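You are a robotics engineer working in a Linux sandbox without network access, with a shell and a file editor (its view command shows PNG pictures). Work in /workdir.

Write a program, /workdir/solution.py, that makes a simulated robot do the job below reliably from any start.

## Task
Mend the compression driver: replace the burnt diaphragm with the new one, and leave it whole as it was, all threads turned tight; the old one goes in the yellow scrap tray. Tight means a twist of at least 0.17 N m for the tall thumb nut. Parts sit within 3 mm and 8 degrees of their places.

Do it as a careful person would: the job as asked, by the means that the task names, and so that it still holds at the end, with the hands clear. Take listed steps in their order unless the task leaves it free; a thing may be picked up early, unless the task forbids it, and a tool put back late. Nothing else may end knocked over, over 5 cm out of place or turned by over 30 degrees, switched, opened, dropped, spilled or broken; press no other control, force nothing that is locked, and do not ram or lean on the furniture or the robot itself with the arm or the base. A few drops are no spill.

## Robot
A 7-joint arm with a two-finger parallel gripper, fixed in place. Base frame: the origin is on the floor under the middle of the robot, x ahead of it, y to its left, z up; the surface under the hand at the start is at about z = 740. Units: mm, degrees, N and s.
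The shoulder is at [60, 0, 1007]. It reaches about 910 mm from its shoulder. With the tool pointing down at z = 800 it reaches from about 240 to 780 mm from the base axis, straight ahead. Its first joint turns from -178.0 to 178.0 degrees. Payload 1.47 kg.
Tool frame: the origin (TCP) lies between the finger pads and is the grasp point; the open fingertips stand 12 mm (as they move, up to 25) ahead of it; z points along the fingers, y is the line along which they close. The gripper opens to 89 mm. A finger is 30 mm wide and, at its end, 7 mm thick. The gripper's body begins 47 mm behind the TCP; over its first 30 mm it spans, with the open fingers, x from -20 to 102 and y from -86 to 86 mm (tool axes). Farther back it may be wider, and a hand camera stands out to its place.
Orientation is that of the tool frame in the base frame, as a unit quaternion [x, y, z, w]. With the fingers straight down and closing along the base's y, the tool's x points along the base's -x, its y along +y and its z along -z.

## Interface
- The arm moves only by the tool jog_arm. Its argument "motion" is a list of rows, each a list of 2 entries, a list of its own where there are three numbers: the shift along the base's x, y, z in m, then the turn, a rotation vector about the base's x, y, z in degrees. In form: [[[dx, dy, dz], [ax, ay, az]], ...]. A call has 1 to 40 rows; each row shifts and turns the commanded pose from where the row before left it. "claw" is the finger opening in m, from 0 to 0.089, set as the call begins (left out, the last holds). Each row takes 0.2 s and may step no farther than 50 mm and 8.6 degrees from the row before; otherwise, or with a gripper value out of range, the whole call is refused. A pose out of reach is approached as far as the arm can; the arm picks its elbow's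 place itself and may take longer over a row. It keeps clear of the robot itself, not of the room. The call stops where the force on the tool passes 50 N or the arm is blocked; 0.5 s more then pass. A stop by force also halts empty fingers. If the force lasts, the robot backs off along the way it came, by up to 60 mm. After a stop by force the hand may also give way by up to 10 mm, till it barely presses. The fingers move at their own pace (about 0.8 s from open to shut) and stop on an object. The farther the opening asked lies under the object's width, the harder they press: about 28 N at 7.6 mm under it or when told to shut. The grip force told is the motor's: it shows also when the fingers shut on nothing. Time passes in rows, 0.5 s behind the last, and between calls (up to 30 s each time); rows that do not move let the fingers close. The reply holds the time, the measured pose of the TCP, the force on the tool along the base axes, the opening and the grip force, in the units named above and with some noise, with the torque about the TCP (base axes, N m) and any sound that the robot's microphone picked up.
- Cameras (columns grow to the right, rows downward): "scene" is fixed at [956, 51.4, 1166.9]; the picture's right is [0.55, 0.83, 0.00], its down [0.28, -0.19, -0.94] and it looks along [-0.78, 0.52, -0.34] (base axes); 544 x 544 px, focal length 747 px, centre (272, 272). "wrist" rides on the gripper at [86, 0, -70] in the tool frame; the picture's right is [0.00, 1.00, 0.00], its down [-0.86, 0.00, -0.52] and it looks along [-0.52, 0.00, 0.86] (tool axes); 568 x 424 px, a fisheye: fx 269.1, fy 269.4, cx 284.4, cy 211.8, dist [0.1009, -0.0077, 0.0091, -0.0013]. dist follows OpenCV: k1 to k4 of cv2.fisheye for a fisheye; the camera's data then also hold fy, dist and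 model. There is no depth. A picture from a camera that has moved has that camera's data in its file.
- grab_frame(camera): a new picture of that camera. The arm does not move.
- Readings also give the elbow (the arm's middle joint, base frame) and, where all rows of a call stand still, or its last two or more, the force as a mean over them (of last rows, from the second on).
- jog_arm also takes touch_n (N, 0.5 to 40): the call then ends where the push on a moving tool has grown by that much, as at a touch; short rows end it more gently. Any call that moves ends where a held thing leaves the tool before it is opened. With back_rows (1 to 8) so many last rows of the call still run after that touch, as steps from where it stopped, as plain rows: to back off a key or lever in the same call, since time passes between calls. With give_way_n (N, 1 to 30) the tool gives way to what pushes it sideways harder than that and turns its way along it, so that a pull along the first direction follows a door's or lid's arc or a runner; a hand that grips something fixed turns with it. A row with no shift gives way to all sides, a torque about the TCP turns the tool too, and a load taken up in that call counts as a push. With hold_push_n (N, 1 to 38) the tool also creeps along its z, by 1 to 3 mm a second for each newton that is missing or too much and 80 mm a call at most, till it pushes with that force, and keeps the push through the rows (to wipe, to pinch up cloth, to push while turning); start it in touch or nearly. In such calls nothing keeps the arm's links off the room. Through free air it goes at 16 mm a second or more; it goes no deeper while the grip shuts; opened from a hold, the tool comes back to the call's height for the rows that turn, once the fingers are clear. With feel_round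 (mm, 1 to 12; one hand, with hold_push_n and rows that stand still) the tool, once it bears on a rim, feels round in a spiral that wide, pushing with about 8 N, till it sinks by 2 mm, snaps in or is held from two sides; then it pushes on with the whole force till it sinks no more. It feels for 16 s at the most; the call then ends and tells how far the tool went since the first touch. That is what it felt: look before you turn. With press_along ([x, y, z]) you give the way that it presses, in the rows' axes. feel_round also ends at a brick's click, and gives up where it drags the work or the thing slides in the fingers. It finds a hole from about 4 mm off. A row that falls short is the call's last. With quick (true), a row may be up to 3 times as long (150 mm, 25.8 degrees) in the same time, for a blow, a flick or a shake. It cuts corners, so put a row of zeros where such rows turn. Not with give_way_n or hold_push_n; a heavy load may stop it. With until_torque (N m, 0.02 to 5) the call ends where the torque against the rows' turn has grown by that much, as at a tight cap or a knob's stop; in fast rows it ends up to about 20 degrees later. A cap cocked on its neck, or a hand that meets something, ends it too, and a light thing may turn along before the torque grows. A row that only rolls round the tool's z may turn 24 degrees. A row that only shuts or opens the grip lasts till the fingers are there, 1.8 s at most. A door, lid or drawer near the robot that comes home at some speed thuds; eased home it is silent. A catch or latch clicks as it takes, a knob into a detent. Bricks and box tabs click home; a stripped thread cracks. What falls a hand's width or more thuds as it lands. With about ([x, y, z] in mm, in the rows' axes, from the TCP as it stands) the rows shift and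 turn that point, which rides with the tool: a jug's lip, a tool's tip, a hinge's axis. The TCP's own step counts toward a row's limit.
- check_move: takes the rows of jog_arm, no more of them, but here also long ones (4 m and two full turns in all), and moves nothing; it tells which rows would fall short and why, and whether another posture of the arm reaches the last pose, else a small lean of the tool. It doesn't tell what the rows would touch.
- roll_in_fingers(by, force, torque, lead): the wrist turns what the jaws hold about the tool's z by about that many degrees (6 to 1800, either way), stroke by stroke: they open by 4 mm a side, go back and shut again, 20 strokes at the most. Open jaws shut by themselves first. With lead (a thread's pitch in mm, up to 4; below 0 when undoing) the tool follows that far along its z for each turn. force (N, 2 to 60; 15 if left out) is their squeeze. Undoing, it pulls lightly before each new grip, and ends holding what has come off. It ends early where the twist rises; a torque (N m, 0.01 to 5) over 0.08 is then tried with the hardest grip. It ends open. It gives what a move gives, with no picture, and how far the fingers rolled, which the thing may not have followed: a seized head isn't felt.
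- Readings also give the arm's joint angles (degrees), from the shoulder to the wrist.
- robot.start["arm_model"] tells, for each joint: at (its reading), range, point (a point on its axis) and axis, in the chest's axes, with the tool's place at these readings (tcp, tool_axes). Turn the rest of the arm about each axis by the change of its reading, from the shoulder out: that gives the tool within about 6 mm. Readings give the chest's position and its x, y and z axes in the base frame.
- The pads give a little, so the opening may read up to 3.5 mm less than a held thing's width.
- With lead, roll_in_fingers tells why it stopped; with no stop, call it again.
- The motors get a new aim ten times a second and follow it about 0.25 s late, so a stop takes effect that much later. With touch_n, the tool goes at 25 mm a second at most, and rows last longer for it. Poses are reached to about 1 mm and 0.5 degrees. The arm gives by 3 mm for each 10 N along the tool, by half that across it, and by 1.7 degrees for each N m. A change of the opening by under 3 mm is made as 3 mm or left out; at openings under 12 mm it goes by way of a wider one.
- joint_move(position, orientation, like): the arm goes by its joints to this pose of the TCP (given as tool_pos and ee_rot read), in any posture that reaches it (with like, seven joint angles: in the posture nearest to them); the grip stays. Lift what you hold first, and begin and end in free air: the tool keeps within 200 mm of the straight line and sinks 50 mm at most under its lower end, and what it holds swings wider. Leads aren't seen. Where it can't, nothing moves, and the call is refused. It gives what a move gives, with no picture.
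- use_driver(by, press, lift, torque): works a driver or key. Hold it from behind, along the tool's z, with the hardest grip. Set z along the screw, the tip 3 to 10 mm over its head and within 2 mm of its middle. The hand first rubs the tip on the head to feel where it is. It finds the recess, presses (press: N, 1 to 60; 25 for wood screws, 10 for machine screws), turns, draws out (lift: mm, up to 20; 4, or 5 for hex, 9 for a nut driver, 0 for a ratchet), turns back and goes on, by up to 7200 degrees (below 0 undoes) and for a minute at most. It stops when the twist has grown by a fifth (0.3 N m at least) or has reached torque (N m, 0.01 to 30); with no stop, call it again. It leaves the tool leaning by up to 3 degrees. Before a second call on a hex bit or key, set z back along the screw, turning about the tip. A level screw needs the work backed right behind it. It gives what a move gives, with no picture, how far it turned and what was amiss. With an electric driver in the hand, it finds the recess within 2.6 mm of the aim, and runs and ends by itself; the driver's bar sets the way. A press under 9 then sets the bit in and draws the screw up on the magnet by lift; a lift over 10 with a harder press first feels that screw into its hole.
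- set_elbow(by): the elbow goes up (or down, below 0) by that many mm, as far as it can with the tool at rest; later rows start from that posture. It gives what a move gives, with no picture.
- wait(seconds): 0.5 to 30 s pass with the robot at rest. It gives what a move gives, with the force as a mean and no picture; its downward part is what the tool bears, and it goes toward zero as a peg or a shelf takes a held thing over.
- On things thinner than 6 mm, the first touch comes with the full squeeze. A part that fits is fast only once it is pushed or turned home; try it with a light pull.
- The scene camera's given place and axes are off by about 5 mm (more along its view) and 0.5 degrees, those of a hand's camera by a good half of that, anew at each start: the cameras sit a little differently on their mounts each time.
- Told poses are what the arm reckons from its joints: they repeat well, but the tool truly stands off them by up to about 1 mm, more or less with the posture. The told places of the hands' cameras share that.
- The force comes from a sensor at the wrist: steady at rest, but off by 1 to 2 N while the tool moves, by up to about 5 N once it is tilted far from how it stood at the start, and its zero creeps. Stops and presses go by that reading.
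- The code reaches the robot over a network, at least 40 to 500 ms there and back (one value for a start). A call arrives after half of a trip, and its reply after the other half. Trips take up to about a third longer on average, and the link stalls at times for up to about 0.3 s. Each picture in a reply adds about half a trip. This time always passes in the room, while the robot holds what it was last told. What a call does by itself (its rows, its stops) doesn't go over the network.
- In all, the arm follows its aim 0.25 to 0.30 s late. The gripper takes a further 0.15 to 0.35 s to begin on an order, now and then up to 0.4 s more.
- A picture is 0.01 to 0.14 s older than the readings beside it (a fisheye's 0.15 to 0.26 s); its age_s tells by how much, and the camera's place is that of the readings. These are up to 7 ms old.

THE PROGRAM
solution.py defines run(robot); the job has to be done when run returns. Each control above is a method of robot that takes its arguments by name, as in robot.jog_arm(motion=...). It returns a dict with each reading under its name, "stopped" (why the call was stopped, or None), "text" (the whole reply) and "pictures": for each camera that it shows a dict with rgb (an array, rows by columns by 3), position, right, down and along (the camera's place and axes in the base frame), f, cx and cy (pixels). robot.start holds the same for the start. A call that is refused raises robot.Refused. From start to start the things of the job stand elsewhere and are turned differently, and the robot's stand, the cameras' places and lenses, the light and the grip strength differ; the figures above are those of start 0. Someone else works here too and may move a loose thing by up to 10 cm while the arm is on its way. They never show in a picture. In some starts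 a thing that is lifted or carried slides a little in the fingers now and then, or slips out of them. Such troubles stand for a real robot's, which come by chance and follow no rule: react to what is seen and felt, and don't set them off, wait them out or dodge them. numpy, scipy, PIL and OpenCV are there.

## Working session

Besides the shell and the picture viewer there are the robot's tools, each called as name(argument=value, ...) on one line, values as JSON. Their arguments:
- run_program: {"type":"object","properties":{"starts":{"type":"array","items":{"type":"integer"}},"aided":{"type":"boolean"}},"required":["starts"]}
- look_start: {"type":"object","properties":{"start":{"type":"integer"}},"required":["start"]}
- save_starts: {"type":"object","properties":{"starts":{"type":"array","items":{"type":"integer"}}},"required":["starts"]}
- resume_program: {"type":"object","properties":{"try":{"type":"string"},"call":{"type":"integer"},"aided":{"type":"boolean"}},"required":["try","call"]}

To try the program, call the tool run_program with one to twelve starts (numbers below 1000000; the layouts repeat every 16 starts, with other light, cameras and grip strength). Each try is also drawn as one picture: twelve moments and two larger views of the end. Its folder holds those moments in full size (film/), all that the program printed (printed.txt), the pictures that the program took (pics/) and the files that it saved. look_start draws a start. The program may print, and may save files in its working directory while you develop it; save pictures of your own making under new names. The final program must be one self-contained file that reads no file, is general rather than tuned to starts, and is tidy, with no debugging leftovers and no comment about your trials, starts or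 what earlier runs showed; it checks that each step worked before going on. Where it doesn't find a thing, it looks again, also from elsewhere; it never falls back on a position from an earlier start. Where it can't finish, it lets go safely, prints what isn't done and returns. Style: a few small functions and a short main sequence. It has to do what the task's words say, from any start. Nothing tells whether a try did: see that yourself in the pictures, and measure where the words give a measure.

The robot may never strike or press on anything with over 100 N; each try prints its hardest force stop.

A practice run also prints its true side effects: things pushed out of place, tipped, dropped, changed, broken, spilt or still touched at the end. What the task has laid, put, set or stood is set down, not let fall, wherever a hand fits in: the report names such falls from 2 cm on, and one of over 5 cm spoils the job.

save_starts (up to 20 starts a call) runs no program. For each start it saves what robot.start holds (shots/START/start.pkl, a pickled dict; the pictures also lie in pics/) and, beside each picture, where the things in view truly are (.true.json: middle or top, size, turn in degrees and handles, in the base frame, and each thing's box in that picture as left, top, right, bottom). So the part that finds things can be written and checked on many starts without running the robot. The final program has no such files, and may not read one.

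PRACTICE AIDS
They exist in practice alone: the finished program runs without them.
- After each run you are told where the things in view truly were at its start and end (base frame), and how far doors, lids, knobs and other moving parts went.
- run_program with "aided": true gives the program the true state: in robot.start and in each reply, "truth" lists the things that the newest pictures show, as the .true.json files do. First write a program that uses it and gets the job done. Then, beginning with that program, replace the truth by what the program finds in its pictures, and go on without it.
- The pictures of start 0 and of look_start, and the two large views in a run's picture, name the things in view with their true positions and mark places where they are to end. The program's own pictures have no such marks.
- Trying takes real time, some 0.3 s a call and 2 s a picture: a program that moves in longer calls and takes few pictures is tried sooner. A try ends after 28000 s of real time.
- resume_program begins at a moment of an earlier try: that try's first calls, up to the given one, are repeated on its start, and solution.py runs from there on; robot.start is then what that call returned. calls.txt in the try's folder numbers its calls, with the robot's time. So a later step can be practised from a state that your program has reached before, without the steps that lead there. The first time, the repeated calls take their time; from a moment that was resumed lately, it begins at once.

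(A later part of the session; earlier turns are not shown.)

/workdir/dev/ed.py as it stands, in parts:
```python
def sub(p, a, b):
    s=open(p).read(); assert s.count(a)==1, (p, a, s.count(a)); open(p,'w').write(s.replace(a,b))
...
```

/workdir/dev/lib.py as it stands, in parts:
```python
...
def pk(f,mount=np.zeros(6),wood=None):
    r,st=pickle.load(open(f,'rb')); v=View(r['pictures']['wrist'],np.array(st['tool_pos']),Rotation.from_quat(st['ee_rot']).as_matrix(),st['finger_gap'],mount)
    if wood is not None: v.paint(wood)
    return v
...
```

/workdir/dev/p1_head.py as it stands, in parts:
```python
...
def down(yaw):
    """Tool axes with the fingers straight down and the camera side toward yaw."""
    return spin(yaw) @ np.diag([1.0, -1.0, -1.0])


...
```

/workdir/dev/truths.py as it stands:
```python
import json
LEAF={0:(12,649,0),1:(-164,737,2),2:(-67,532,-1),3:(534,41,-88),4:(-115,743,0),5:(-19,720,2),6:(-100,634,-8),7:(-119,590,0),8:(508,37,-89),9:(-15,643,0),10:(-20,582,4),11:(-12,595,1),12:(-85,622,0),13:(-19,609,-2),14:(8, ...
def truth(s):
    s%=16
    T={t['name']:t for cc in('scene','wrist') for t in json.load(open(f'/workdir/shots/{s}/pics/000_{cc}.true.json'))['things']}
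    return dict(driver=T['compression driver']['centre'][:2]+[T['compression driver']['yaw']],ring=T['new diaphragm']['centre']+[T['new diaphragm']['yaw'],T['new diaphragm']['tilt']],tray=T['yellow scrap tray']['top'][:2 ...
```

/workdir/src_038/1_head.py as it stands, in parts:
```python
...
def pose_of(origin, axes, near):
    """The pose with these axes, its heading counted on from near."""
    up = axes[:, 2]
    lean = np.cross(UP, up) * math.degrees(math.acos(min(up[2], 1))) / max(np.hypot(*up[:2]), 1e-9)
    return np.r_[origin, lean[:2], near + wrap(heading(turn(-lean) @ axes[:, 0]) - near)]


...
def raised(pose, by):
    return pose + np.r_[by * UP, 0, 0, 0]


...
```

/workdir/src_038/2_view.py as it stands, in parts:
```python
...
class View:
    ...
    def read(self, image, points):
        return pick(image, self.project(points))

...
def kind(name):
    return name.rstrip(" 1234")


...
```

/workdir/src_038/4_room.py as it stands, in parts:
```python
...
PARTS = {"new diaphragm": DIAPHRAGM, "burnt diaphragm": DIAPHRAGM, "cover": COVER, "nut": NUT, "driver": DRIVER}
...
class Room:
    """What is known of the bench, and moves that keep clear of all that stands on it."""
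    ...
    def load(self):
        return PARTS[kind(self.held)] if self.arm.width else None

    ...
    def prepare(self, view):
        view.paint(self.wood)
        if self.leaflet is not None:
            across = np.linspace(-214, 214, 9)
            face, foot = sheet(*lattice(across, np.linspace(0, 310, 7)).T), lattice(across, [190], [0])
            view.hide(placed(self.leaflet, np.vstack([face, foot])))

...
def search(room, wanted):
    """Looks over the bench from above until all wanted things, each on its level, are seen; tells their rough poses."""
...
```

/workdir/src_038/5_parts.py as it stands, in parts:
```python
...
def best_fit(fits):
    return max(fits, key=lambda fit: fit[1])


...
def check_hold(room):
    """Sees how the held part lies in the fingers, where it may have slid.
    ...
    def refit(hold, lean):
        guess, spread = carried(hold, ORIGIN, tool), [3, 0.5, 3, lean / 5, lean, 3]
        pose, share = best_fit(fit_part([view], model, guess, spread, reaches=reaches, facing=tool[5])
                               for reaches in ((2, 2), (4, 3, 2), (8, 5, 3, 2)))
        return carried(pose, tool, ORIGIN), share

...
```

```bash
cd /workdir && sed -n 525,600p runs/040_start195/log.txt | cut -c1-260; python3 dev/show.py 2 1.5 040_195:543 040_195:559 2>&1 | tail -2; cat dev/show.py
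```

```text
## follow [ 0.21 -0.35  0.03 -0.   -0.   -0.25] 0.68
525 1018.3 jog_ [-49.0, 367.4, -63.5] 62  -> [308.3, 72.9, 828.7] -99.0 F [-0.2, 0.2, 0.0] M [-0.04, 0.01, -0.02] g 69.7 0.0 j 17.3 105.6  
526 1019.4 jog_ [0.0, 0.0, 0.0] 0  -> [308.5, 72.5, 828.9] -99.1 F [-0.2, 0.18, -0.03] M [-0.03, 0.02, -0.03] g 69.7 0.0 j 17.3 105.5  
527 picture [('compres', [315.0, -310.0, 773.0], -82.0, 0), ('new dia', [315.0, -310.0, 798.0], 98.0, 0), ('driver ', [316.0, -311.0, 809.0], -82.0, 0), ('tall th', [305.0, 103.0, 769.0], -3.0, 0), ('tall th', [305.0, 48.0, 769.0], -7.0, 0), ('tall th', [360.0
529 1027.1 jog_ [19.4, -63.2, 10.0] 220  -> [328.1, 8.1, 839.1] 121.2 F [0.0, 0.3, -0.2] M [-0.06, 0.04, -0.02] g 69.7 0.1 j -35.6 -99.9  
530 1028.5 set_ [0.0, 0.0, 0.0] 0 {'by': 300} -> [327.6, 8.1, 838.6] 121.1 F [-0.3, 0.1, -0.2] M [-0.03, 0.01, -0.03] g 69.7 0.0 j -6.1 -116.0  ['out of reach, approached as far as the arm can: row 1']
531 1029.5 jog_ [0.0, 0.0, 0.0] 0  -> [327.9, 8.2, 838.9] 121.1 F [-0.18, 0.23, -0.17] M [-0.04, 0.03, -0.02] g 69.7 0.0 j -6.2 -116.0  
532 picture [('compres', [315.0, -310.0, 773.0], -82.0, 0), ('new dia', [315.0, -310.0, 798.0], 98.0, 0), ('driver ', [316.0, -311.0, 809.0], -82.0, 0), ('tall th', [305.0, 103.0, 769.0], -3.0, 0), ('tall th', [305.0, 48.0, 769.0], -7.0, 0), ('tall th', [360.0
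## locate nut 3 last [304.86  48.16 748.08] fit [304.73  48.14 747.36   0.     0.    15.18] 0.77
## grab nut 3 [304.73  48.14 802.36   0.     0.    11.13] 1.32
534 1035.9 jog_ [-23.4, 38.5, -12.5] -110 {'claw': 0.0358} -> [303.8, 46.5, 826.2] 11.1 F [-0.3, 0.2, -0.1] M [-0.04, -0.01, -0.02] g 35.6 0.1 j 21.8 -12.6  
535 1036.9 jog_ [0.0, 0.0, 0.0] 0  -> [304.1, 46.4, 826.4] 11.4 F [-0.29, 0.27, -0.05] M [-0.05, 0.0, -0.02] g 35.6 0.0 j 21.8 -12.7  
536 1038.2 jog_ [0.4, 1.2, 0.0] 0  -> [304.3, 47.9, 826.1] 11.4 F [-0.19, 0.24, -0.03] M [-0.06, 0.01, -0.02] g 35.6 0.1 j 22.0 -12.4  
537 1040.6 jog_ [-0.0, 0.0, -24.0] 0 {'touch_n': 4} -> [304.5, 47.6, 801.5] 11.4 F [-0.2, 0.4, 0.0] M [-0.06, 0.02, -0.02] g 35.6 0.1 j 23.1 -12.3  
538 1042.7 jog_ [0.0, 0.0, 0.0] 0 {'claw': 0.0128} -> [304.4, 47.7, 801.6] 11.4 F [-0.29, 0.37, 0.13] M [-0.07, 0.02, -0.02] g 24.3 28.2 j 23.1 -12.3  
539 1044.7 jog_ [0.0, 0.0, 20.0] 0  -> [304.2, 47.8, 822.4] 11.4 F [-0.4, 0.2, -0.6] M [-0.04, -0.02, -0.02] g 24.0 27.5 j 21.9 -12.3  
## route nut 3 159.47 91.29
541 1052.0 jog_ [-17.6, -396.8, 52.9] 76  -> [287.3, -349.7, 875.4] 87.0 F [-0.3, 0.0, -0.3] M [-0.01, 0.01, -0.03] g 24.0 27.9 j -32.5 -141.9  
542 1053.0 jog_ [0.0, 0.0, 0.0] 0  -> [287.2, -349.2, 875.3] 87.1 F [-0.24, 0.23, -0.34] M [-0.03, 0.02, -0.02] g 24.0 27.9 j -32.5 -141.8  
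543 picture [('compres', [315.0, -310.0, 773.0], -82.0, 0), ('new dia', [315.0, -310.0, 798.0], 98.0, 0), ('driver ', [316.0, -311.0, 809.0], -82.0, 0), ('tall th', [305.0, 103.0, 769.0], -3.0, 0), ('tall th', [288.0, -350.0, 834.0], 72.0, 2), ('tall th', [360
## hold nut 3 [  0.75   0.44 -54.24   0.08  -0.35   3.81] -> [  0.28   0.41 -54.84   0.12  -3.93   3.8 ] 0.12
##     square [ -3.68   0.24 -55.17   0.    -0.     3.8 ] 0.26
544 1055.7 jog_ [0.3, 1.8, -10.1] 0 {'touch_n': 3} -> [287.0, -347.5, 865.2] 87.1 F [0.0, -0.4, -0.4] M [-0.08, 0.06, -0.01] g 24.0 28.2 j -32.5 -142.1 stopped in row 3: the force on the tool changed by as much as was aske 
545 1057.0 jog_ [0.0, 0.0, -1.5] 0  -> [287.0, -347.5, 865.2] 87.1 F [-0.71, 1.0, 2.55] M [-0.05, 0.09, -0.01] g 24.0 28.0 j -32.5 -142.1  
546 1058.2 jog_ [0.0, 0.0, -1.5] 0  -> [287.1, -347.6, 865.1] 87.1 F [-1.94, 2.76, 7.1] M [0.0, 0.13, -0.02] g 24.0 27.8 j -32.5 -142.2  
547 1064.4 jog_ [0.0, 0.0, 0.0] 0 {'hold_push_n': 6, 'feel_round': 4, 'press_along': [0, 0, -1]} -> [285.6, -347.6, 865.0] 86.9 F [-0.59, 0.56, 5.64] M [-0.07, 0.09, -0.03] g 24.0 27.7 j -32.6 -142.0 stopped in row 4: it sank and bears again, or is held from t
548 1065.5 jog_ [0.0, 0.0, 0.0] 0  -> [285.6, -347.6, 865.0] 86.9 F [-2.39, -1.02, 0.58] M [-0.07, 0.05, -0.04] g 24.0 28.1 j -32.6 -142.0  
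549 1066.7 jog_ [-1.0, -0.6, 0.4] 0  -> [285.6, -347.6, 865.0] 86.9 F [-0.27, -1.01, -2.4] M [-0.08, 0.04, -0.05] g 24.0 28.2 j -32.6 -142.1  
550 1068.0 jog_ [-0.0, -0.6, -0.9] 0  -> [285.6, -347.7, 865.0] 86.9 F [-1.86, 2.53, 0.5] M [-0.03, 0.04, -0.06] g 24.0 27.8 j -32.6 -142.3  
551 1069.2 jog_ [-0.7, 1.0, 0.4] 0  -> [285.6, -347.7, 865.0] 86.9 F [-0.71, 0.73, -0.21] M [-0.01, 0.06, -0.04] g 24.0 28.3 j -32.6 -142.2  
## approach nut 3 [-1.94 -0.28  7.76]
552 1072.5 jog_ [-0.5, -0.1, -3.0] -60  -> [285.5, -347.6, 864.8] 27.0 F [0.44, 1.65, 4.98] M [0.03, 0.09, 0.0] g 24.0 27.7 j -30.8 -82.0  
## start 7.76 [ 285.5 -347.6  864.8] [0.68 1.42 5.32]
553 1073.7 jog_ [0.0, 0.0, 1.5] 0  -> [285.4, -347.5, 864.8] 27.1 F [2.24, 0.05, 1.05] M [-0.04, 0.02, 0.0] g 24.0 28.3 j -30.8 -82.0  
554 1075.0 jog_ [0.0, 0.0, 1.5] 0  -> [285.4, -347.5, 864.8] 27.1 F [3.21, -0.99, -1.33] M [-0.07, -0.02, -0.01] g 24.0 28.0 j -30.8 -82.0  
555 1076.2 jog_ [0.0, 0.0, 1.5] 0  -> [285.2, -347.4, 864.8] 26.9 F [4.1, -2.43, -5.29] M [-0.11, -0.06, -0.03] g 24.0 28.0 j -30.8 -81.9  
556 1079.1 jog_ [0.6, 0.9, -8.5] 60 {'claw': 0.0338} -> [284.8, -346.4, 858.1] 87.4 F [-0.3, 0.4, -0.2] M [-0.08, 0.01, -0.03] g 33.5 0.0 j -32.0 -143.8  
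557 1084.1 jog_ [0.0, 0.0, 0.0] -288 {'until_torque': 0.12, 'claw': 0.0128} -> [284.4, -347.2, 857.4] 159.0 F [-0.71, -2.87, -0.16] M [-0.06, -0.03, -0.01] g 24.0 28.0 j -26.8 144.9  
558 1088.6 jog_ [-0.1, -0.5, -0.6] 288 {'claw': 0.0338} -> [284.3, -346.9, 857.5] 87.2 F [-0.3, 0.2, 0.1] M [-0.04, 0.01, -0.02] g 33.2 0.0 j -31.2 -143.8  
559 1093.4 jog_ [0.0, 0.0, 0.0] -288 {'until_torque': 0.12, 'claw': 0.0128} -> [284.4, -347.4, 857.0] 159.1 F [0.74, 0.23, -0.02] M [-0.03, 0.03, -0.05] g 24.8 27.6 j -26.7 144.6  
560 1097.7 jog_ [0.1, 0.0, -0.6] 288 {'claw': 0.0338} -> [284.4, -346.9, 857.0] 87.2 F [-0.1, 0.2, 0.1] M [-0.05, 0.03, -0.02] g 34.0 0.1 j -30.6 -143.9  
561 1102.8 jog_ [0.0, 0.0, 0.0] -288 {'until_torque': 0.12, 'claw': 0.0128} -> [284.3, -347.2, 856.9] 159.3 F [0.57, -0.05, 0.2] M [-0.04, 0.04, -0.03] g 24.8 28.5 j -26.5 144.5  
562 1107.0 jog_ [0.1, -0.0, -0.6] 288 {'claw': 0.0338} -> [284.6, -346.8, 856.6] 87.3 F [-0.2, 0.1, -0.2] M [-0.04, 0.02, -0.02] g 33.5 0.2 j -30.0 -143.8  
563 1111.4 jog_ [0.0, 0.0, 0.0] -288 {'until_torque': 0.12, 'claw': 0.0128} -> [284.4, -347.2, 855.9] 159.3 F [0.11, 0.16, 0.18] M [-0.07, 0.04, -0.05] g 24.3 27.9 j -26.3 144.3  
564 1115.7 jog_ [0.1, -0.0, -0.6] 288 {'claw': 0.0338} -> [284.5, -346.9, 855.9] 87.2 F [-0.1, 0.3, 0.0] M [-0.05, 0.04, -0.02] g 33.5 0.0 j -29.8 -143.9  
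565 1120.1 jog_ [0.0, 0.0, 0.0] -288 {'until_torque': 0.12, 'claw': 0.0128} -> [284.4, -347.2, 855.4] 159.1 F [-0.85, -0.78, 0.25] M [-0.02, 0.02, -0.05] g 24.8 27.7 j -26.5 144.4  
566 1124.4 jog_ [-0.1, -0.2, -0.6] 288 {'claw': 0.0338} -> [284.5, -347.1, 854.9] 87.2 F [-0.2, 0.2, 0.0] M [-0.05, 0.03, -0.02] g 34.0 0.1 j -29.5 -144.0  
567 1129.8 jog_ [0.0, 0.0, 0.0] -288 {'until_torque': 0.12, 'claw': 0.0128} -> [284.3, -347.4, 854.2] 159.3 F [0.17, -0.12, -0.54] M [-0.06, 0.01, -0.04] g 24.0 27.6 j -26.7 144.0  
568 1134.7 jog_ [0.1, -0.1, -0.6] 288 {'claw': 0.0338} -> [284.9, -346.9, 854.2] 87.4 F [-0.2, 0.0, 0.1] M [-0.02, 0.01, -0.02] g 33.2 0.0 j -29.7 -143.9  
569 1140.3 jog_ [0.0, 0.0, 0.0] -288 {'until_torque': 0.12, 'claw': 0.0128} -> [284.6, -347.5, 853.7] 159.1 F [0.35, -0.31, -0.57] M [-0.1, 0.0, -0.04] g 24.8 28.0 j -27.3 144.2  
570 1145.4 jog_ [0.1, -0.1, -0.6] 288 {'claw': 0.0338} -> [284.5, -347.2, 853.4] 87.2 F [-0.3, 0.2, -0.3] M [-0.04, 0.01, -0.02] g 34.0 0.1 j -29.9 -144.1  
571 1148.1 jog_ [0.0, 0.0, 0.0] -288 {'until_torque': 0.12, 'claw': 0.0128} -> [285.4, -347.6, 853.3] -16.7 F [-0.7, -0.2, 0.0] M [0.01, -0.06, -0.06] g 24.0 28.0 j -29.1 -40.1 stopped in row 9: the torque grew by the amount asked; the commanded p 
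## on nut 3 2119.9 1 axis [ 285.93 -347.79  853.29] goal [ 287.2  -346.99  798.      0.      0.      0.  ]
572 1150.2 jog_ [0.0, 0.0, 0.0] 0 {'claw': 0.0358} -> [285.4, -347.6, 853.3] -16.7 F [-0.26, 0.14, 0.05] M [-0.05, 0.03, -0.02] g 35.1 0.1 j -29.1 -40.1  
573 1151.4 jog_ [0.0, 0.0, 26.0] 0  -> [285.1, -347.3, 879.1] -16.7 F [-0.3, 0.3, 0.0] M [-0.06, 0.01, -0.02] g 35.1 0.0 j -28.9 -38.4  
575 1155.8 jog_ [-14.7, -19.3, -0.5] 70 {'claw': 0.07} -> [270.1, -366.9, 878.6] 53.0 F [-0.3, 0.1, 0.1] M [-0.04, 0.01, -0.02] g 70.5 0.2 j -33.3 -112.0  
576 1156.8 set_ [0.0, 0.0, 0.0] 0 {'by': 300} -> [270.2, -366.8, 878.8] 52.9 F [-0.3, 0.3, 0.1] M [-0.06, 0.01, -0.02] g 70.5 0.1 j -33.2 -111.9  ['out of reach, approached as far as the arm can: row 1']
577 1157.8 jog_ [0.0, 0.0, 0.0] 0  -> [270.1, -366.8, 878.8] 52.9 F [-0.25, 0.29, 0.04] M [-0.06, 0.01, -0.02] g 70.5 0.2 j -33.2 -111.9  
578 picture [('compres', [314.0, -312.0, 773.0], -84.0, 0), ('new dia', [314.0, -312.0, 798.0], 95.0, 0), ('driver ', [315.0, -312.0, 809.0], -84.0, 0), ('tall th', [305.0, 103.0, 769.0], -3.0, 0), ('tall th', [285.0, -348.0, 819.0], 58.0, 0), ('tall th', [360
579 1159.0 set_ [0.0, 0.0, 0.0] 0 {'by': 300} -> [270.2, -366.8, 878.8] 52.9 F [-0.2, 0.3, 0.1] M [-0.06, 0.03, -0.02] g 70.5 0.1 j -33.2 -111.9  ['out of reach, approached as far as the arm can: row 1']
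581 1166.6 jog_ [58.9, 30.1, 10.0] -220  -> [328.3, -337.3, 888.6] -167.3 F [-0.2, 0.2, -0.1] M [-0.05, 0.03, -0.03] g 70.5 0.2 j -24.2 116.1  
582 1167.6 jog_ [0.0, 0.0, 0.0] 0  -> [328.3, -337.2, 888.3] -167.3 F [-0.27, 0.22, -0.1] M [-0.06, 0.01, -0.03] g 70.5 0.0 j -24.2 116.1  
583 picture [('compres', [314.0, -312.0, 773.0], -84.0, 0), ('new dia', [314.0, -312.0, 798.0], 95.0, 0), ('driver ', [315.0, -312.0, 809.0], -84.0, 0), ('tall th', [305.0, 103.0, 769.0], -3.0, 0), ('tall th', [285.0, -348.0, 819.0], 58.0, 0), ('tall th', [360
## locate nut 3 last [ 285.69 -346.93  798.  ] fit [ 285.03 -347.2   797.58   -0.      0.      0.  ] 0.71
## ===== screw on nut 4 1167.6 
585 1169.4 jog_ [9.5, 35.2, -6.4] 6  -> [337.7, -302.5, 882.0] -160.9 F [-0.2, 0.1, -0.1] M [-0.02, 0.02, -0.02] g 70.5 0.1 j -22.1 115.1  
586 1170.4 jog_ [0.0, 0.0, 0.0] 0  -> [337.7, -302.9, 881.9] -161.0 F [-0.27, 0.15, -0.05] M [-0.03, -0.01, -0.03] g 70.5 0.0 j -22.1 115.0  
587 picture [('compres', [314.0, -312.0, 773.0], -84.0, 0), ('new dia', [314.0, -312.0, 798.0], 95.0, 0), ('driver ', [315.0, -312.0, 809.0], -84.0, 0), ('tall th', [305.0, 103.0, 769.0], -3.0, 0), ('tall th', [285.0, -348.0, 819.0], 58.0, 0), ('tall th', [360
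589 1177.9 jog_ [-45.0, -45.8, 10.5] 220  -> [292.2, -347.7, 891.3] 59.7 F [0.0, 0.2, -0.1] M [-0.05, 0.05, -0.02] g 70.5 0.0 j -37.0 -112.7  
590 1178.8 set_ [0.0, 0.0, 0.0] 0 {'by': 300} -> [292.3, -347.5, 891.3] 59.6 F [0.0, 0.3, -0.1] M [-0.06, 0.05, -0.02] g 70.5 0.0 j -36.9 -112.6  ['out of reach, approached as far as the arm can: row 1']
591 1179.8 jog_ [0.0, 0.0, 0.0] 0  -> [292.3, -347.5, 891.3] 59.6 F [-0.08, 0.25, -0.15] M [-0.06, 0.05, -0.02] g 70.5 0.1 j -36.9 -112.6  
592 picture [('compres', [314.0, -312.0, 773.0], -84.0, 0), ('new dia', [314.0, -312.0, 798.0], 95.0, 0), ('driver ', [315.0, -312.0, 809.0], -84.0, 0), ('tall th', [305.0, 103.0, 769.0], -3.0, 0), ('tall th', [285.0, -348.0, 819.0], 58.0, 0), ('tall th', [360
## follow [-0.9  -1.57 -0.01  0.   -0.   -2.45] 0.65
593 1181.2 set_ [0.0, 0.0, 0.0] 0 {'by': 300} -> [292.3, -347.5, 891.3] 59.6 F [-0.1, 0.3, -0.1] M [-0.06, 0.04, -0.02] g 70.5 0.1 j -36.9 -112.6  ['out of reach, approached as far as the arm can: row 1']
595 1185.4 jog_ [79.4, 373.7, -62.4] 60  -> [372.0, 27.1, 828.6] 119.0 F [-0.3, 0.2, 0.0] M [-0.04, 0.01, -0.02] g 70.5 0.0 j -8.9 -110.7  
596 1186.5 jog_ [0.0, 0.0, 0.0] 0  -> [372.1, 26.7, 828.8] 119.0 F [-0.3, 0.23, -0.13] M [-0.05, 0.01, -0.02] g 70.5 0.0 j -9.0 -110.7  
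                   ~~~~^^^^^^^^
FileNotFoundError: [Errno 2] No such file or directory: '/workdir/runs/040_start195/v559.pkl'
exec(open('/workdir/dev/lib.py').read())
# show.py cols scale run:n run:n ...
ims=[]
for a in sys.argv[3:]:
    r,n=a.split(':'); d=glob.glob('/workdir/runs/'+r.replace('_','_start'))[0]
    f=sorted(glob.glob(d+'/v*.pkl'))[int(n)] if n[0]=='-' else d+'/v%03d.pkl'%int(n)
    im=pickle.load(open(f,'rb'))[0]['pictures']['wrist']['rgb']; im=(255*(im/255)**.8).astype(np.uint8)
    im=cv2.resize(im,None,fx=float(sys.argv[2]),fy=float(sys.argv[2]),interpolation=cv2.INTER_CUBIC); cv2.putText(im,a,(4,14),0,.5,(255,255,0),1); ims.append(im)
sheet_of(ims,int(sys.argv[1]))
```

```bash
cd /workdir && python3 dev/show.py 2 1.4 040_195:543 040_220:582; for r in runs/038_* runs/040_* runs/037_*; do grep -B1 -A1 "## hold" $r/log.txt | python3 -c "
import sys,re
L=sys.stdin.read().split('--\n')
for b in L:
    ls=b.strip().split('\n'); sh=[float(l.split()[-1]) for l in ls if l.startswith('##')]
    if sh and max(sh)<0.5: print('$r',ls[0].split()[0],' | '.join(l[3:] for l in ls if l.startswith('##'))[:230])
"; done; cat runs/038_*/log.txt runs/040_*/log.txt runs/037_*/log.txt | grep -c "## hold"
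```

```text
runs/038_start182 262 hold nut 3 [ -0.  -0. -55.   0.   0.   0.] -> [  1.4   -0.02 -55.83   0.     0.21  -0.  ] 0.1 |     square [  1.51  -0.03 -55.8    0.    -0.    -0.  ] 0.1
runs/040_start195 543 hold nut 3 [  0.75   0.44 -54.24   0.08  -0.35   3.81] -> [  0.28   0.41 -54.84   0.12  -3.93   3.8 ] 0.12 |     square [ -3.68   0.24 -55.17   0.    -0.     3.8 ] 0.26
264
```

View /workdir/pics/a.png

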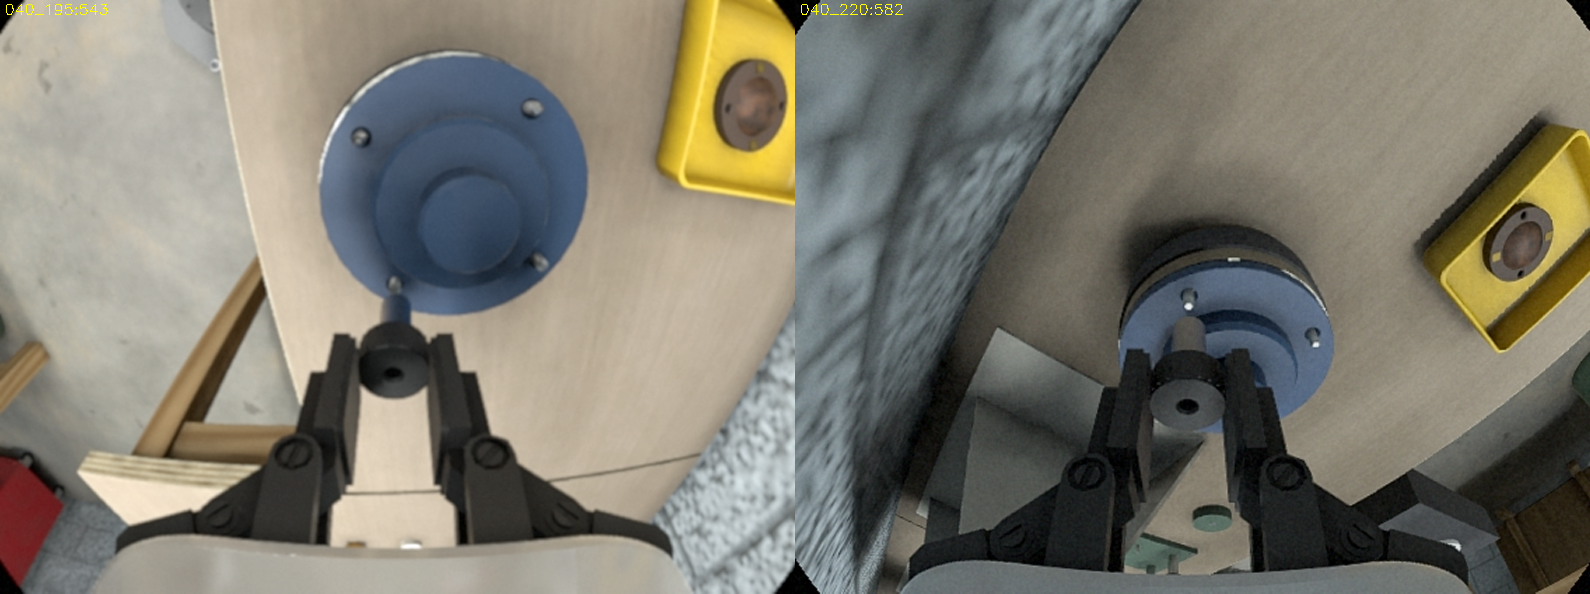

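```bash
cd /workdir && sed -n 192,232p src/5_parts.py && cat dev/lib.py | head -40 && cat dev/ed.py && nproc
```

```text
def check_hold(room):
    """Sees how the held part lies in the fingers, where it may have slid.

    Near edges are tried as well as far ones, which may belong to the background.
    """
    part, view, tool = room.load(), room.look(), room.arm.pose()
    view, model = (view.matte(), FALLEN_NUT) if tilt(room.hold) > 20 and room.held in NUTS else (view, edges(part))

    def refit(hold, lean):
        guess, spread = carried(hold, ORIGIN, tool), [3, 0.5, 3, lean / 5, lean, 3]
        pose, share = best_fit(fit_part([view], model, guess, spread, reaches=reaches, facing=tool[5])
                               for reaches in ((2, 2), (4, 3, 2), (8, 5, 3, 2)))
        return carried(pose, tool, ORIGIN), share

    hold, share = refit(room.hold, 5)
    LOG("hold", room.held, room.hold, "->", hold, share)
    if tilt(hold) < part.wobble:
        hold, share = refit(righted(part, hold), 0.05)
        LOG("    square", hold, share)
    if share > 0.4:
        room.hold = hold


def approach(room, pose, pins, doubt=2.7):
    """Brings the held part down at a pose until it bears; tells how far over that pose it stopped."""
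    arm = room.arm
    if not room.travel(raised(carried(ORIGIN, room.hold, pose), pins + 14)):
        return math.inf
    check_hold(room)
    tool = carried(ORIGIN, room.hold, pose)
    if arm.go(raised(tool, pins + 4), step=4, touch_n=3):
        arm.settle(raised(tool, pins + 4))
        arm.touch_down(tool[2] - 6)
    if pins and not arm.bear_down(tool[2] + doubt):
        arm.feel_round()
    LOG("approach", room.held, arm.pos - tool[:3])
    return arm.pos[2] - tool[2]


import sys,glob,time,pickle
sys.path.insert(0,'/workdir/dev')
for f in sorted(glob.glob('/workdir/src/*.py')): exec(open(f).read())
from truths import *
np.set_printoptions(precision=2,suppress=True,linewidth=220)
def LOG(*a): print("##",*a)
def pk(f,mount=np.zeros(6),wood=None):
    r,st=pickle.load(open(f,'rb')); v=View(r['pictures']['wrist'],np.array(st['tool_pos']),Rotation.from_quat(st['ee_rot']).as_matrix(),st['finger_gap'],mount)
    if wood is not None: v.paint(wood)
    return v
def crop(v,model,pose,sc=3,half=100,dots=True,gamma=.75):
    eye=(v.origin-pose[:3])@frame(pose); m=model[np.sum(model[:,3:6]*(eye-model[:,:3]),1)*model[:,6]>=0]
    uv=v.project(placed(pose,m[:,:3])); c=(uv.min(0)+uv.max(0))/2
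    M=np.array([[sc,0,sc*(half-c[0])],[0,sc,sc*(half-c[1])]]); im=cv2.warpAffine((255*(v.rgb/255)**gamma).astype(np.uint8),M,(int(2*half*sc),int(2*half*sc)),flags=cv2.INTER_CUBIC)
    if dots:
        for q in uv@M[:,:2].T+M[:,2]: cv2.circle(im,(int(q[0]*16),int(q[1]*16)),10,(0,255,0),-1,shift=4)
    return im
def sheet_of(ims,cols,out='/workdir/pics/a.png'):
    ims=list(ims)
    while len(ims)%cols: ims.append(0*ims[0])
    cv2.imwrite(out,np.vstack([np.hstack(ims[i:i+cols]) for i in range(0,len(ims),cols)])[...,::-1])
def fit_dims(sets,make,dims,spread,reaches=(5,3,2,2),dspread=2.):
    """sets: list of (views,pose); make(dims)->model with a fixed number of rows"""
    names=list(dims); n=len(names); x0=np.r_[[dims[k] for k in names],np.concatenate([p for _,p in sets])]; sp=np.r_[[dspread]*n,np.tile(spread,len(sets))]; x=x0.copy()
    for reach in reaches:
        mod=make(dict(zip(names,x))); M=[]
        for i,(V,_) in enumerate(sets):
            for v in V:
                P,N,T,W=match_edges(v,mod,x[n+6*i:][:6],reach); idx=np.linalg.norm(P[:,None]-mod[None,:,:3],axis=2).argmin(1); M.append((i,v,idx,N,T,W))
        w=np.concatenate([m[5] for m in M])
        def miss(x):
            mod=make(dict(zip(names,x)))
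            return np.concatenate([np.sum((v.project(placed(x[n+6*i:][:6],mod[idx,:3]))-T)*N,1) for i,v,idx,N,T,W in M])
        def cost(x):
            m=miss(x); return np.r_[np.sqrt(w)*m/(1+(m*5/reach)**2)**.4,(x-x0)/sp]
        x=least_squares(cost,x,method='lm',x_scale=np.minimum(sp,1),max_nfev=12*len(x)).x
    d=dict(zip(names,np.round(x[:n],2).tolist())); print(d,'mad %.2f'%np.median(abs(miss(x))))
    return d,x[n:].reshape(-1,6)
def rimn(middle,radius,half=0,n=32):
    o=polar(1,np.linspace(0,360,n,endpoint=False)); return np.c_[middle+radius*o,o,np.full(n,half)]
def sub(p, a, b):
    s=open(p).read(); assert s.count(a)==1, (p, a, s.count(a)); open(p,'w').write(s.replace(a,b))
def between(p, a, b, new):
    s=open(p).read(); i=s.index(a); j=s.index(b,i) if b else len(s); open(p,'w').write(s[:i]+new+s[j:])
H,V,A,R,P,N,F,M=['/workdir/src/'+n for n in ('1_head.py','2_view.py','3_arm.py','4_room.py','5_parts.py','6_nuts.py','7_fallen.py','9_main.py')]
2
```

```bash
cd /workdir && python3 - <<'E'
exec(open('dev/ed.py').read())
sub(P,'''    Near edges are tried as well as far ones, which may belong to the background.
''','''    Near edges are tried as well as far ones, which may belong to the background; if none fit, places lower down.
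''')
sub(P,'''    hold, share = refit(room.hold, 5)
''','''    hold, share = refit(room.hold, 5)
    if share < 0.6:
        hold, share = best_fit([(hold, share)] + [refit(raised(room.hold, -slide), 5) for slide in (4, 8, 12)])
''')
E
cat > dev/t_hold.py <<'E'
exec(open('/workdir/dev/lib.py').read())
import types
def LOG(*a): pass
num=lambda s: np.array([float(x) for x in s.split()])
out=[]
for f in sorted(sum((glob.glob(f'/workdir/runs/{r}_*/log.txt') for r in sys.argv[1:]),[])):
    L=open(f).read().split('\n'); mount=None
    for i,l in enumerate(L):
        if l.startswith('## level'): mount=num(re.search(r'\[(.*)\]',l)[1])
        m=re.match(r'## hold (.*?) \[(.*)\] -> \[(.*)\] (\S+)',l)
        if not m or mount is None: continue
        old,new,sh=num(m[2]),num(m[3]),float(m[4])
        q=re.match(r'##     square \[(.*)\] (\S+)',L[i+1])
        if q: new,sh2=num(q[1]),float(q[2])
        else: sh2=sh
        if min(sh,sh2)>0.6: continue
        n=int(L[i-1].split()[0]); v=pk(f[:-7]+'v%03d.pkl'%n,mount)
        tool=pose_of(v.tool_pos,v.tool_axes*[1,-1,-1],0)
        room=types.SimpleNamespace(hold=old.copy(),held=m[1],load=lambda:PARTS[kind(m[1])],look=lambda:v,arm=types.SimpleNamespace(pose=lambda:tool))
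        check_hold(room)
        ap=next((x for x in L[i:i+25] if x.startswith('## approach')),'')
        print(f.split('/')[-2],n,m[1],old[:5],'was',new[:5],sh,sh2,'now',room.hold[:5],ap[-20:],flush=True)
E
python3 dev/t_hold.py 034 035 036 037 038 040 2>&1 | cut -c1-230
```

```text
034_start1 413 nut 1 [ 16.11  -0.43 -48.12  -0.23 -37.62] was [ 16.3   -0.71 -45.71  -0.04 -36.11] 0.29 0.29 now [ 16.11  -0.43 -48.12  -0.23 -37.62]  [-0.04 -0.02 -2.65]
034_start1 513 nut 3 [ 15.16  -0.59 -48.47  -0.   -37.15] was [ 15.88  -0.92 -46.26   0.09 -34.21] 0.46 0.46 now [ 15.08  -0.37 -46.91  -0.11 -33.83]  [ 0.29 -0.06 -0.48]
034_start1 685 nut 2 [-22.2    0.29 -29.14   4.6   75.11] was [-21.45   0.94 -28.42   3.47  77.36] 0.41 0.41 now [-21.5    1.05 -28.44   3.44  77.41]  [-0.25  1.11 -0.78]
034_start1 714 nut 2 [ 17.82  -0.93 -48.49  -0.21 -38.67] was [ 18.99  -0.83 -46.35  -0.45 -36.58] 0.32 0.32 now [ 17.82  -0.93 -48.49  -0.21 -38.67]  [-0.15  0.3  -1.8 ]
034_start11 818 nut 1 [  16.02   -0.98    2.68    0.5  -135.1 ] was [  16.02   -0.98    2.68    0.5  -135.1 ] 0.0 0.0 now [  16.02   -0.98    2.68    0.5  -135.1 ]  [ 0.31  0.45 -2.32]
034_start11 850 nut 1 [-15.63  -0.19 -48.86  -0.25  38.4 ] was [-15.32  -0.11 -48.82  -0.51  38.87] 0.31 0.31 now [-15.63  -0.19 -48.86  -0.25  38.4 ] t 1 [-0.6  0.5 -3.3]
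034_start11 1001 nut 3 [  17.45   -0.39   -2.8    -0.57 -127.05] was [  17.45   -0.39   -2.8    -0.57 -127.05] 0.0 0.0 now [  17.21   -0.      1.97   -0.11 -130.65]  [ 0.36  0.63 -2.32]
034_start11 1034 nut 3 [-16.99  -0.34 -47.91   0.12  38.45] was [-17.07  -0.22 -48.57  -0.26  39.03] 0.3 0.3 now [-16.99  -0.34 -47.91   0.12  38.45]  [-0.42  0.58 -3.19]
034_start12 398 nut 1 [ 14.88   1.1  -48.63   0.11 -37.01] was [ 15.2    1.07 -46.93   0.13 -36.84] 0.14 0.14 now [ 14.88   1.1  -48.63   0.11 -37.01]  [ 0.21  0.13 -1.59]
034_start12 683 nut 2 [ -0.8    0.61 -55.52   0.01   0.02] was [ -0.26   0.19 -55.75   0.     0.  ] 0.75 0.6 now [  0.58  -0.22 -55.17   0.     0.  ]  [ 0.18  0.52 -0.05]
034_start12 714 nut 3 [  20.48   -0.47   -5.93   -1.12 -118.99] was [  22.5    -0.44   -6.71   -1.32 -115.62] 0.34 0.34 now [  20.65   -0.46   -2.78   -0.97 -121.47]  [-0.26 -0.6  -1.96]
034_start12 745 nut 3 [ 16.09   0.02 -48.27  -0.28 -37.49] was [ 16.09   0.02 -48.27  -0.28 -37.49] 0.0 0.0 now [ 16.09   0.02 -48.27  -0.28 -37.49]  [ 0.03 -0.38 -2.59]
034_start3 310 nut 1 [ 15.99   1.32 -48.32  -0.11 -37.13] was [ 16.48   1.21 -48.77   0.24 -39.75] 0.19 0.19 now [ 15.99   1.32 -48.32  -0.11 -37.13]  [ 0.5  -0.05 -2.17]
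034_start5 571 nut 2 [-24.51   3.76 -38.28   4.62  59.9 ] was [-25.12   3.39 -39.28   5.22  60.03] 0.42 0.42 now [-25.07   3.38 -39.29   5.21  59.97]  [-0.38 -0.49 -2.02]
034_start5 689 nut 2 [-22.29  -3.11 -40.68  -6.46  54.05] was [-20.62  -3.18 -37.19  -6.3   56.4 ] 0.18 0.18 now [-23.68  -3.16 -39.83  -6.47  58.59]  [-0.59 -0.    4.84]
034_start5 833 nut 2 [-23.46  -3.63 -40.27  -5.93  54.37] was [-20.36  -3.36 -39.51  -6.46  52.41] 0.25 0.25 now [-23.46  -3.63 -40.27  -5.93  54.37]  [ 0.47 -0.08 -3.51]
034_start5 869 nut 2 [-42.03   0.8  -16.76   0.16  93.68] was [-44.07  -0.1  -16.81   0.74  96.79] 0.51 0.51 now [-43.28  -0.11 -17.1    0.68  93.34]  [-0.81  0.08 -3.82]
034_start5 925 nut 2 [ 17.08   0.07 -48.28   0.44 -38.88] was [ 17.99  -0.35 -45.27   0.54 -38.3 ] 0.31 0.31 now [ 17.08   0.07 -48.28   0.44 -38.88]  [-0.86 -0.14 -2.8 ]
034_start7 686 nut 2 [ 19.36  -0.24 -45.41   0.26 -45.34] was [ 19.36  -0.24 -45.41   0.26 -45.34] 0.0 0.0 now [ 19.18  -0.68 -45.24   0.68 -45.21]  [ 0.18  0.72 -1.09]
034_start8 314 nut 1 [  0.53   0.46 -54.66   0.36  -0.3 ] was [  1.41   0.03 -53.48   0.    -0.  ] 0.62 0.59 now [  1.28  -0.15 -53.6    0.    -0.  ] t 1 [0.31 0.43 0.72]
035_start158 97 nut 1 [ -0.  -0. -55.   0.   0.] was [  3.25   0.47 -50.19  -0.     0.  ] 0.56 0.61 now [  0.21   0.39 -54.71  -0.     0.  ] t 1 [3.33 1.15 4.81]
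035_start159 455 burnt diaphragm [  0.48   0.33 -23.67   0.21   0.09] was [  0.86  -0.27 -23.81  -0.     0.  ] 0.66 0.6 now [  0.91  -0.27 -23.75  -0.     0.  ]  [-0.2   0.33  0.49]
035_start161 290 cover [  0.22   0.06 -47.77  -0.25   0.07] was [ -1.23  -0.3  -48.16  -0.07   1.99] 0.39 0.39 now [  0.26  -0.74 -51.4   -0.     0.01]  [-0.23  0.14  4.43]
035_start161 663 nut 2 [-15.76   0.07 -48.16   0.05  37.99] was [-15.54  -0.11 -49.13   0.63  39.56] 0.32 0.32 now [-15.76   0.07 -48.16   0.05  37.99]  [-1.    0.52 -1.96]
035_start162 351 nut 4 [ -0.  -0. -55.   0.   0.] was [  1.23  -0.03 -55.67  -0.     0.  ] 0.2 0.2 now [  0.15   0.18 -57.6   -0.    -0.  ] t 4 [2.75 6.5  1.  ]
035_start162 408 nut 3 [ -0.  -0. -55.   0.   0.] was [  0.36   0.16 -55.1   -0.    -0.  ] 0.25 0.25 now [  0.2    0.16 -54.03   0.    -0.  ]  [ 0.34 -0.28 -0.7 ]
035_start163 310 cover [ -0.21  -0.14 -48.6   -0.1   -0.17] was [ -0.01  -0.28 -47.59  -0.    -0.  ] 0.58 0.62 now [ -0.02  -0.26 -47.55  -0.    -0.  ]  [-0.09 -0.51  0.61]
035_start166 253 nut 3 [ -0.  -0. -55.   0.   0.] was [  0.02   0.07 -54.94  -0.    -0.  ] 0.15 0.15 now [  0.95  -0.31 -54.15   0.     0.  ] t 3 [ 0.2 -0.1 -0.6]
035_start168 88 nut 1 [ -0.  -0. -55.   0.   0.] was [  0.44  -0.08 -53.43   0.     0.  ] 0.57 0.74 now [  0.51  -0.1  -53.37   0.     0.  ] t 1 [0.29 0.1  0.57]
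035_start168 340 burnt diaphragm [  0.11  -0.04 -23.65  -0.23  -0.11] was [  0.77  -0.51 -23.28  -0.    -0.  ] 0.66 0.6 now [  0.73  -0.48 -23.34  -0.    -0.  ]  [-0.04 -0.13  1.12]
036_start169 146 nut 2 [ -0.  -0. -55.   0.   0.] was [  1.27  -0.06 -52.03  -0.    -0.  ] 0.49 0.58 now [ -0.86  -0.26 -55.39   0.    -0.  ] t 2 [0.1  0.73 2.27]
036_start169 352 burnt diaphragm [ -0.42  -0.15 -24.12  -0.1    0.06] was [  0.14   0.2  -23.31  -0.     0.  ] 0.67 0.58 now [  0.19   0.2  -23.24  -0.     0.  ] agm [0.08 0.33 0.89]
036_start170 91 nut 1 [ -0.  -0. -55.   0.   0.] was [  3.05   0.29 -51.48  -0.     0.  ] 0.48 0.48 now [  0.74   0.08 -55.12   0.     0.  ]  [-2.72  4.78  2.62]
036_start170 151 nut 2 [ -0.  -0. -55.   0.   0.] was [  3.59   0.34 -50.71  -0.     0.  ] 0.48 0.48 now [  0.24   0.23 -55.45   0.     0.  ]  [ 1.93 -5.26  4.49]
036_start170 158 nut 2 [  3.59   0.34 -50.71  -0.     0.  ] was [  3.83   0.18 -50.31   0.     0.  ] 0.56 0.47 now [  0.36   0.17 -55.34   0.     0.  ]  [-0.85  3.51  4.89]
036_start170 165 nut 2 [  3.83   0.18 -50.31   0.     0.  ] was [  3.51   0.22 -50.57   0.     0.  ] 0.52 0.38 now [  0.38   0.16 -55.1   -0.     0.  ]  [-1.95 -3.29  4.99]
036_start170 172 nut 2 [  3.83   0.18 -50.31   0.     0.  ] was [  2.43   0.26 -48.43   0.    -0.  ] 0.53 0.34 now [  4.07   0.96 -49.97  -0.     0.  ]  [-1.15 -3.09  4.79]
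036_start170 179 nut 2 [  3.83   0.18 -50.31   0.     0.  ] was [  1.2    0.29 -49.2   -0.     0.  ] 0.67 0.34 now [  4.83   0.05 -48.57   0.     0.  ]  [ 2.35 -2.09  4.99]
036_start170 186 nut 2 [  3.83   0.18 -50.31   0.     0.  ] was [ -0.1    0.44 -50.1   -0.5    5.79] 0.51 0.51 now [  0.51   0.33 -49.18   0.26   5.08] t 2 [0.77 1.89 4.96]
036_start170 197 nut 2 [ -0.1    0.44 -50.1   -0.5    5.79] was [  0.85   0.45 -53.73  -0.     0.  ] 0.61 0.6 now [  1.25   0.54 -53.28   0.     0.  ] t 2 [0.11 0.16 1.47]
036_start170 222 nut 2 [  0.14  -0.67 -54.61  -0.07  -0.09] was [  0.39  -0.12 -54.11  -0.     0.  ] 0.38 0.77 now [ -0.11   0.16 -54.62  -0.     0.  ]  [-0.17  0.1   0.49]
036_start170 418 cover [ -0.76   0.54 -48.05   0.06   0.15] was [ -1.26   0.02 -47.71   0.     0.  ] 0.55 0.54 now [ -1.25   0.02 -47.71   0.     0.01]  [ 0.14 -0.52  0.69]
036_start170 951 nut 1 [ 21.12   0.09 -42.05   0.05 -48.76] was [ 21.14  -0.04 -39.04   0.26 -46.47] 0.26 0.26 now [ 21.12   0.09 -42.05   0.05 -48.76]  [-0.6   0.45 -6.11]
036_start170 993 nut 1 [ 16.21  -0.34 -48.78  -0.23 -37.42] was [ 16.42  -0.35 -46.39  -0.17 -38.16] 0.09 0.09 now [ 16.21  -0.34 -48.78  -0.23 -37.42]  [-0.03 -0.44 -2.19]
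036_start174 89 nut 1 [ -0.  -0. -55.   0.   0.] was [  0.36   0.22 -54.74  -0.     0.  ] 0.48 0.82 now [  0.22   0.28 -54.92   0.     0.  ] t 1 [0.39 0.51 0.26]
036_start174 270 nut 3 [ -0.  -0. -55.   0.   0.] was [  0.38   0.06 -55.27  -0.     0.  ] 0.53 0.7 now [  0.11   0.11 -55.54   0.     0.  ] t 3 [0.07 0.33 0.03]
036_start176 127 nut 1 [ 18.77   0.14 -45.24   0.09 -44.62] was [ 18.77   0.14 -45.24   0.09 -44.62] 0.0 0.0 now [ 21.43   0.03 -41.28   0.86 -41.45]  [ 0.66  0.63 -2.48]
036_start178 239 nut 2 [ -0.  -0. -55.   0.   0.] was [  3.19   0.44 -50.67  -0.     0.  ] 0.52 0.56 now [  0.32   0.36 -55.07   0.     0.  ]  [-1.67 -2.38  4.03]
036_start178 248 nut 2 [  3.19   0.44 -50.67  -0.     0.  ] was [  1.23   0.46 -50.97  -0.     0.  ] 0.61 0.29 now [  4.79   0.61 -48.72  -0.     0.  ]  [ 0.93 -1.48  4.03]
036_start178 257 nut 2 [  3.19   0.44 -50.67  -0.     0.  ] was [  0.31   0.48 -50.48   0.     0.  ] 0.57 0.36 now [  0.83   0.75 -53.66  -0.     0.  ]  [ 1.43 -2.88  3.63]
036_start178 266 nut 2 [  3.19   0.44 -50.67  -0.     0.  ] was [ -1.25   0.42 -47.86   0.21   9.81] 0.57 0.57 now [ -1.23   0.42 -47.86   0.22   9.78]  [ 0.63 -1.11  6.42]
036_start178 335 nut 4 [ -0.  -0. -55.   0.   0.] was [  0.67  -0.1  -55.38   0.     0.  ] 0.2 0.2 now [  0.08  -0.05 -53.98  -0.    -0.  ]  [-1.75  2.16 -1.8 ]
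036_start178 395 nut 3 [ -0.  -0. -55.   0.   0.] was [ -0.62  -0.04 -54.55   0.    -0.  ] 0.2 0.2 now [ -0.55  -0.48 -54.87   0.     0.  ]  [-0.16  0.45 -0.4 ]
037_start170 350 cover [  0.42  -0.85 -48.04  -0.26   0.02] was [  0.68  -0.31 -47.96  -0.     0.  ] 0.6 0.59 now [  0.66  -0.32 -47.96  -0.     0.  ]  [ 0.23 -0.19  0.54]
037_start170 528 cover [ -0.56   0.65 -48.84   0.31   0.14] was [ -0.84   0.21 -48.21   0.     0.01] 0.56 0.56 now [ -0.85   0.21 -48.2    0.     0.01] ver [0.02 0.58 0.59]
037_start172 374 cover [ -0.26  -0.72 -48.18  -0.11   0.33] was [ -0.3    0.55 -48.07  -0.     0.  ] 0.57 0.53 now [ -0.3    0.54 -48.09  -0.     0.  ]  [-0.03 -0.24  0.23]
037_start172 425 burnt diaphragm [ -0.18  -0.56 -24.19  -0.28   0.36] was [  0.73  -0.39 -23.41  -0.     0.  ] 0.67 0.58 now [  0.71  -0.4  -23.4   -0.     0.  ] agm [0.34 0.69 1.49]
037_start172 583 cover [ -0.04   0.03 -48.11   0.1   -0.05] was [ -0.52  -0.03 -48.46  -0.    -0.  ] 0.61 0.57 now [ -0.53   0.01 -48.42  -0.    -0.  ] ver [0.02 0.75 0.34]
038_start182 262 nut 3 [ -0.  -0. -55.   0.   0.] was [  1.51  -0.03 -55.8    0.    -0.  ] 0.1 0.1 now [ -0.    -0.36 -55.78   0.     0.  ]  [ 0.06  0.18 -0.  ]
038_start182 352 burnt diaphragm [ -0.56  -0.16 -24.8   -0.     0.  ] was [  0.19   0.26 -23.51  -0.     0.  ] 0.61 0.58 now [  0.2    0.25 -23.46  -0.     0.  ]  [ 0.65 -0.12  1.29]
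038_start186 341 cover [  0.52   0.19 -48.2    0.05  -0.1 ] was [  0.21   0.4  -48.47   0.    -0.  ] 0.6 0.57 now [  0.19   0.39 -48.46   0.    -0.  ]  [ 0.18  0.23 -0.17]
040_start195 287 cover [ -0.35   0.19 -48.37   0.11   0.04] was [ -0.37   0.1  -48.02  -0.    -0.  ] 0.56 0.58 now [ -0.33   0.11 -48.    -0.    -0.  ]  [-0.18 -0.08  0.68]
040_start195 496 cover [ -0.01  -0.33 -48.57   0.15   0.06] was [ -0.45  -0.27 -47.84   0.     0.  ] 0.58 0.58 now [ -0.43  -0.3  -47.87   0.     0.  ] ver [0.34 0.17 0.36]
040_start195 543 nut 3 [  0.75   0.44 -54.24   0.08  -0.35] was [ -3.68   0.24 -55.17   0.    -0.  ] 0.12 0.26 now [ -0.42  -0.09 -62.85  -0.    -0.  ]  [-1.94 -0.28  7.76]
040_start204 359 cover [  0.18  -0.34 -48.59  -0.22  -0.07] was [ -0.2   -0.18 -48.24  -0.    -0.  ] 0.57 0.57 now [ -0.21  -0.19 -48.23  -0.    -0.  ]  [-0.14  0.    0.66]
040_start204 532 cover [ -0.12   0.48 -48.5    0.32   0.12] was [  0.02   0.13 -48.5    0.     0.01] 0.65 0.58 now [  0.03   0.13 -48.33   0.     0.01] ver [0.44 0.17 0.1 ]
040_start236 388 cover [ -0.11   0.51 -47.87  -0.    -0.  ] was [  0.03   0.22 -47.66   0.    -0.  ] 0.56 0.56 now [  0.02   0.22 -47.68   0.    -0.  ]  [-0.01  0.23  0.14]
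040_start236 562 cover [ -0.41   0.18 -49.11  -0.34   0.12] was [ -0.81  -0.5  -49.15  -0.    -0.  ] 0.55 0.54 now [ -0.7   -0.4  -48.86   0.    -0.  ] ver [0.53 0.03 2.55]
```

```bash
cd /workdir && python3 - <<'E'
s=open('dev/t_hold.py').read()
s=s.replace("        tool=pose_of(","        R=Room(None); d=pickle.load(open(f[:-7]+'room04.pkl','rb')); R.wood,R.leaflet=d['wood'],d['leaflet']; R.prepare(v)\n        tool=pose_of(")
s=s.replace("if min(sh,sh2)>0.6: continue","if min(sh,sh2)>0.45: continue")
s=s.replace("print(f.split('/')[-2],n,m[1],old[:5],'was',new[:5],sh,sh2,'now',room.hold[:5],ap[-20:],flush=True)","print(f.split('/')[-2],n,m[1],old[[0,2,4]],sh,sh2,'now',(room.hold-old)[[0,1,2,4]],ap[-19:],flush=True)")
open('dev/t_hold.py','w').write(s)
E
python3 dev/t_hold.py 034 035 036 037 038 040 2>&1 | cut -c1-200
```

```text
Traceback (most recent call last):
  File "/workdir/dev/t_hold.py", line 18, in <module>
    R=Room(None); d=pickle.load(open(f[:-7]+'room04.pkl','rb')); R.wood,R.leaflet=d['wood'],d['leaflet']; R.prepare(v)
                                ~~~~^^^^^^^^^^^^^^^^^^^^^^^^^^
FileNotFoundError: [Errno 2] No such file or directory: '/workdir/runs/034_start1/room04.pkl'
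```

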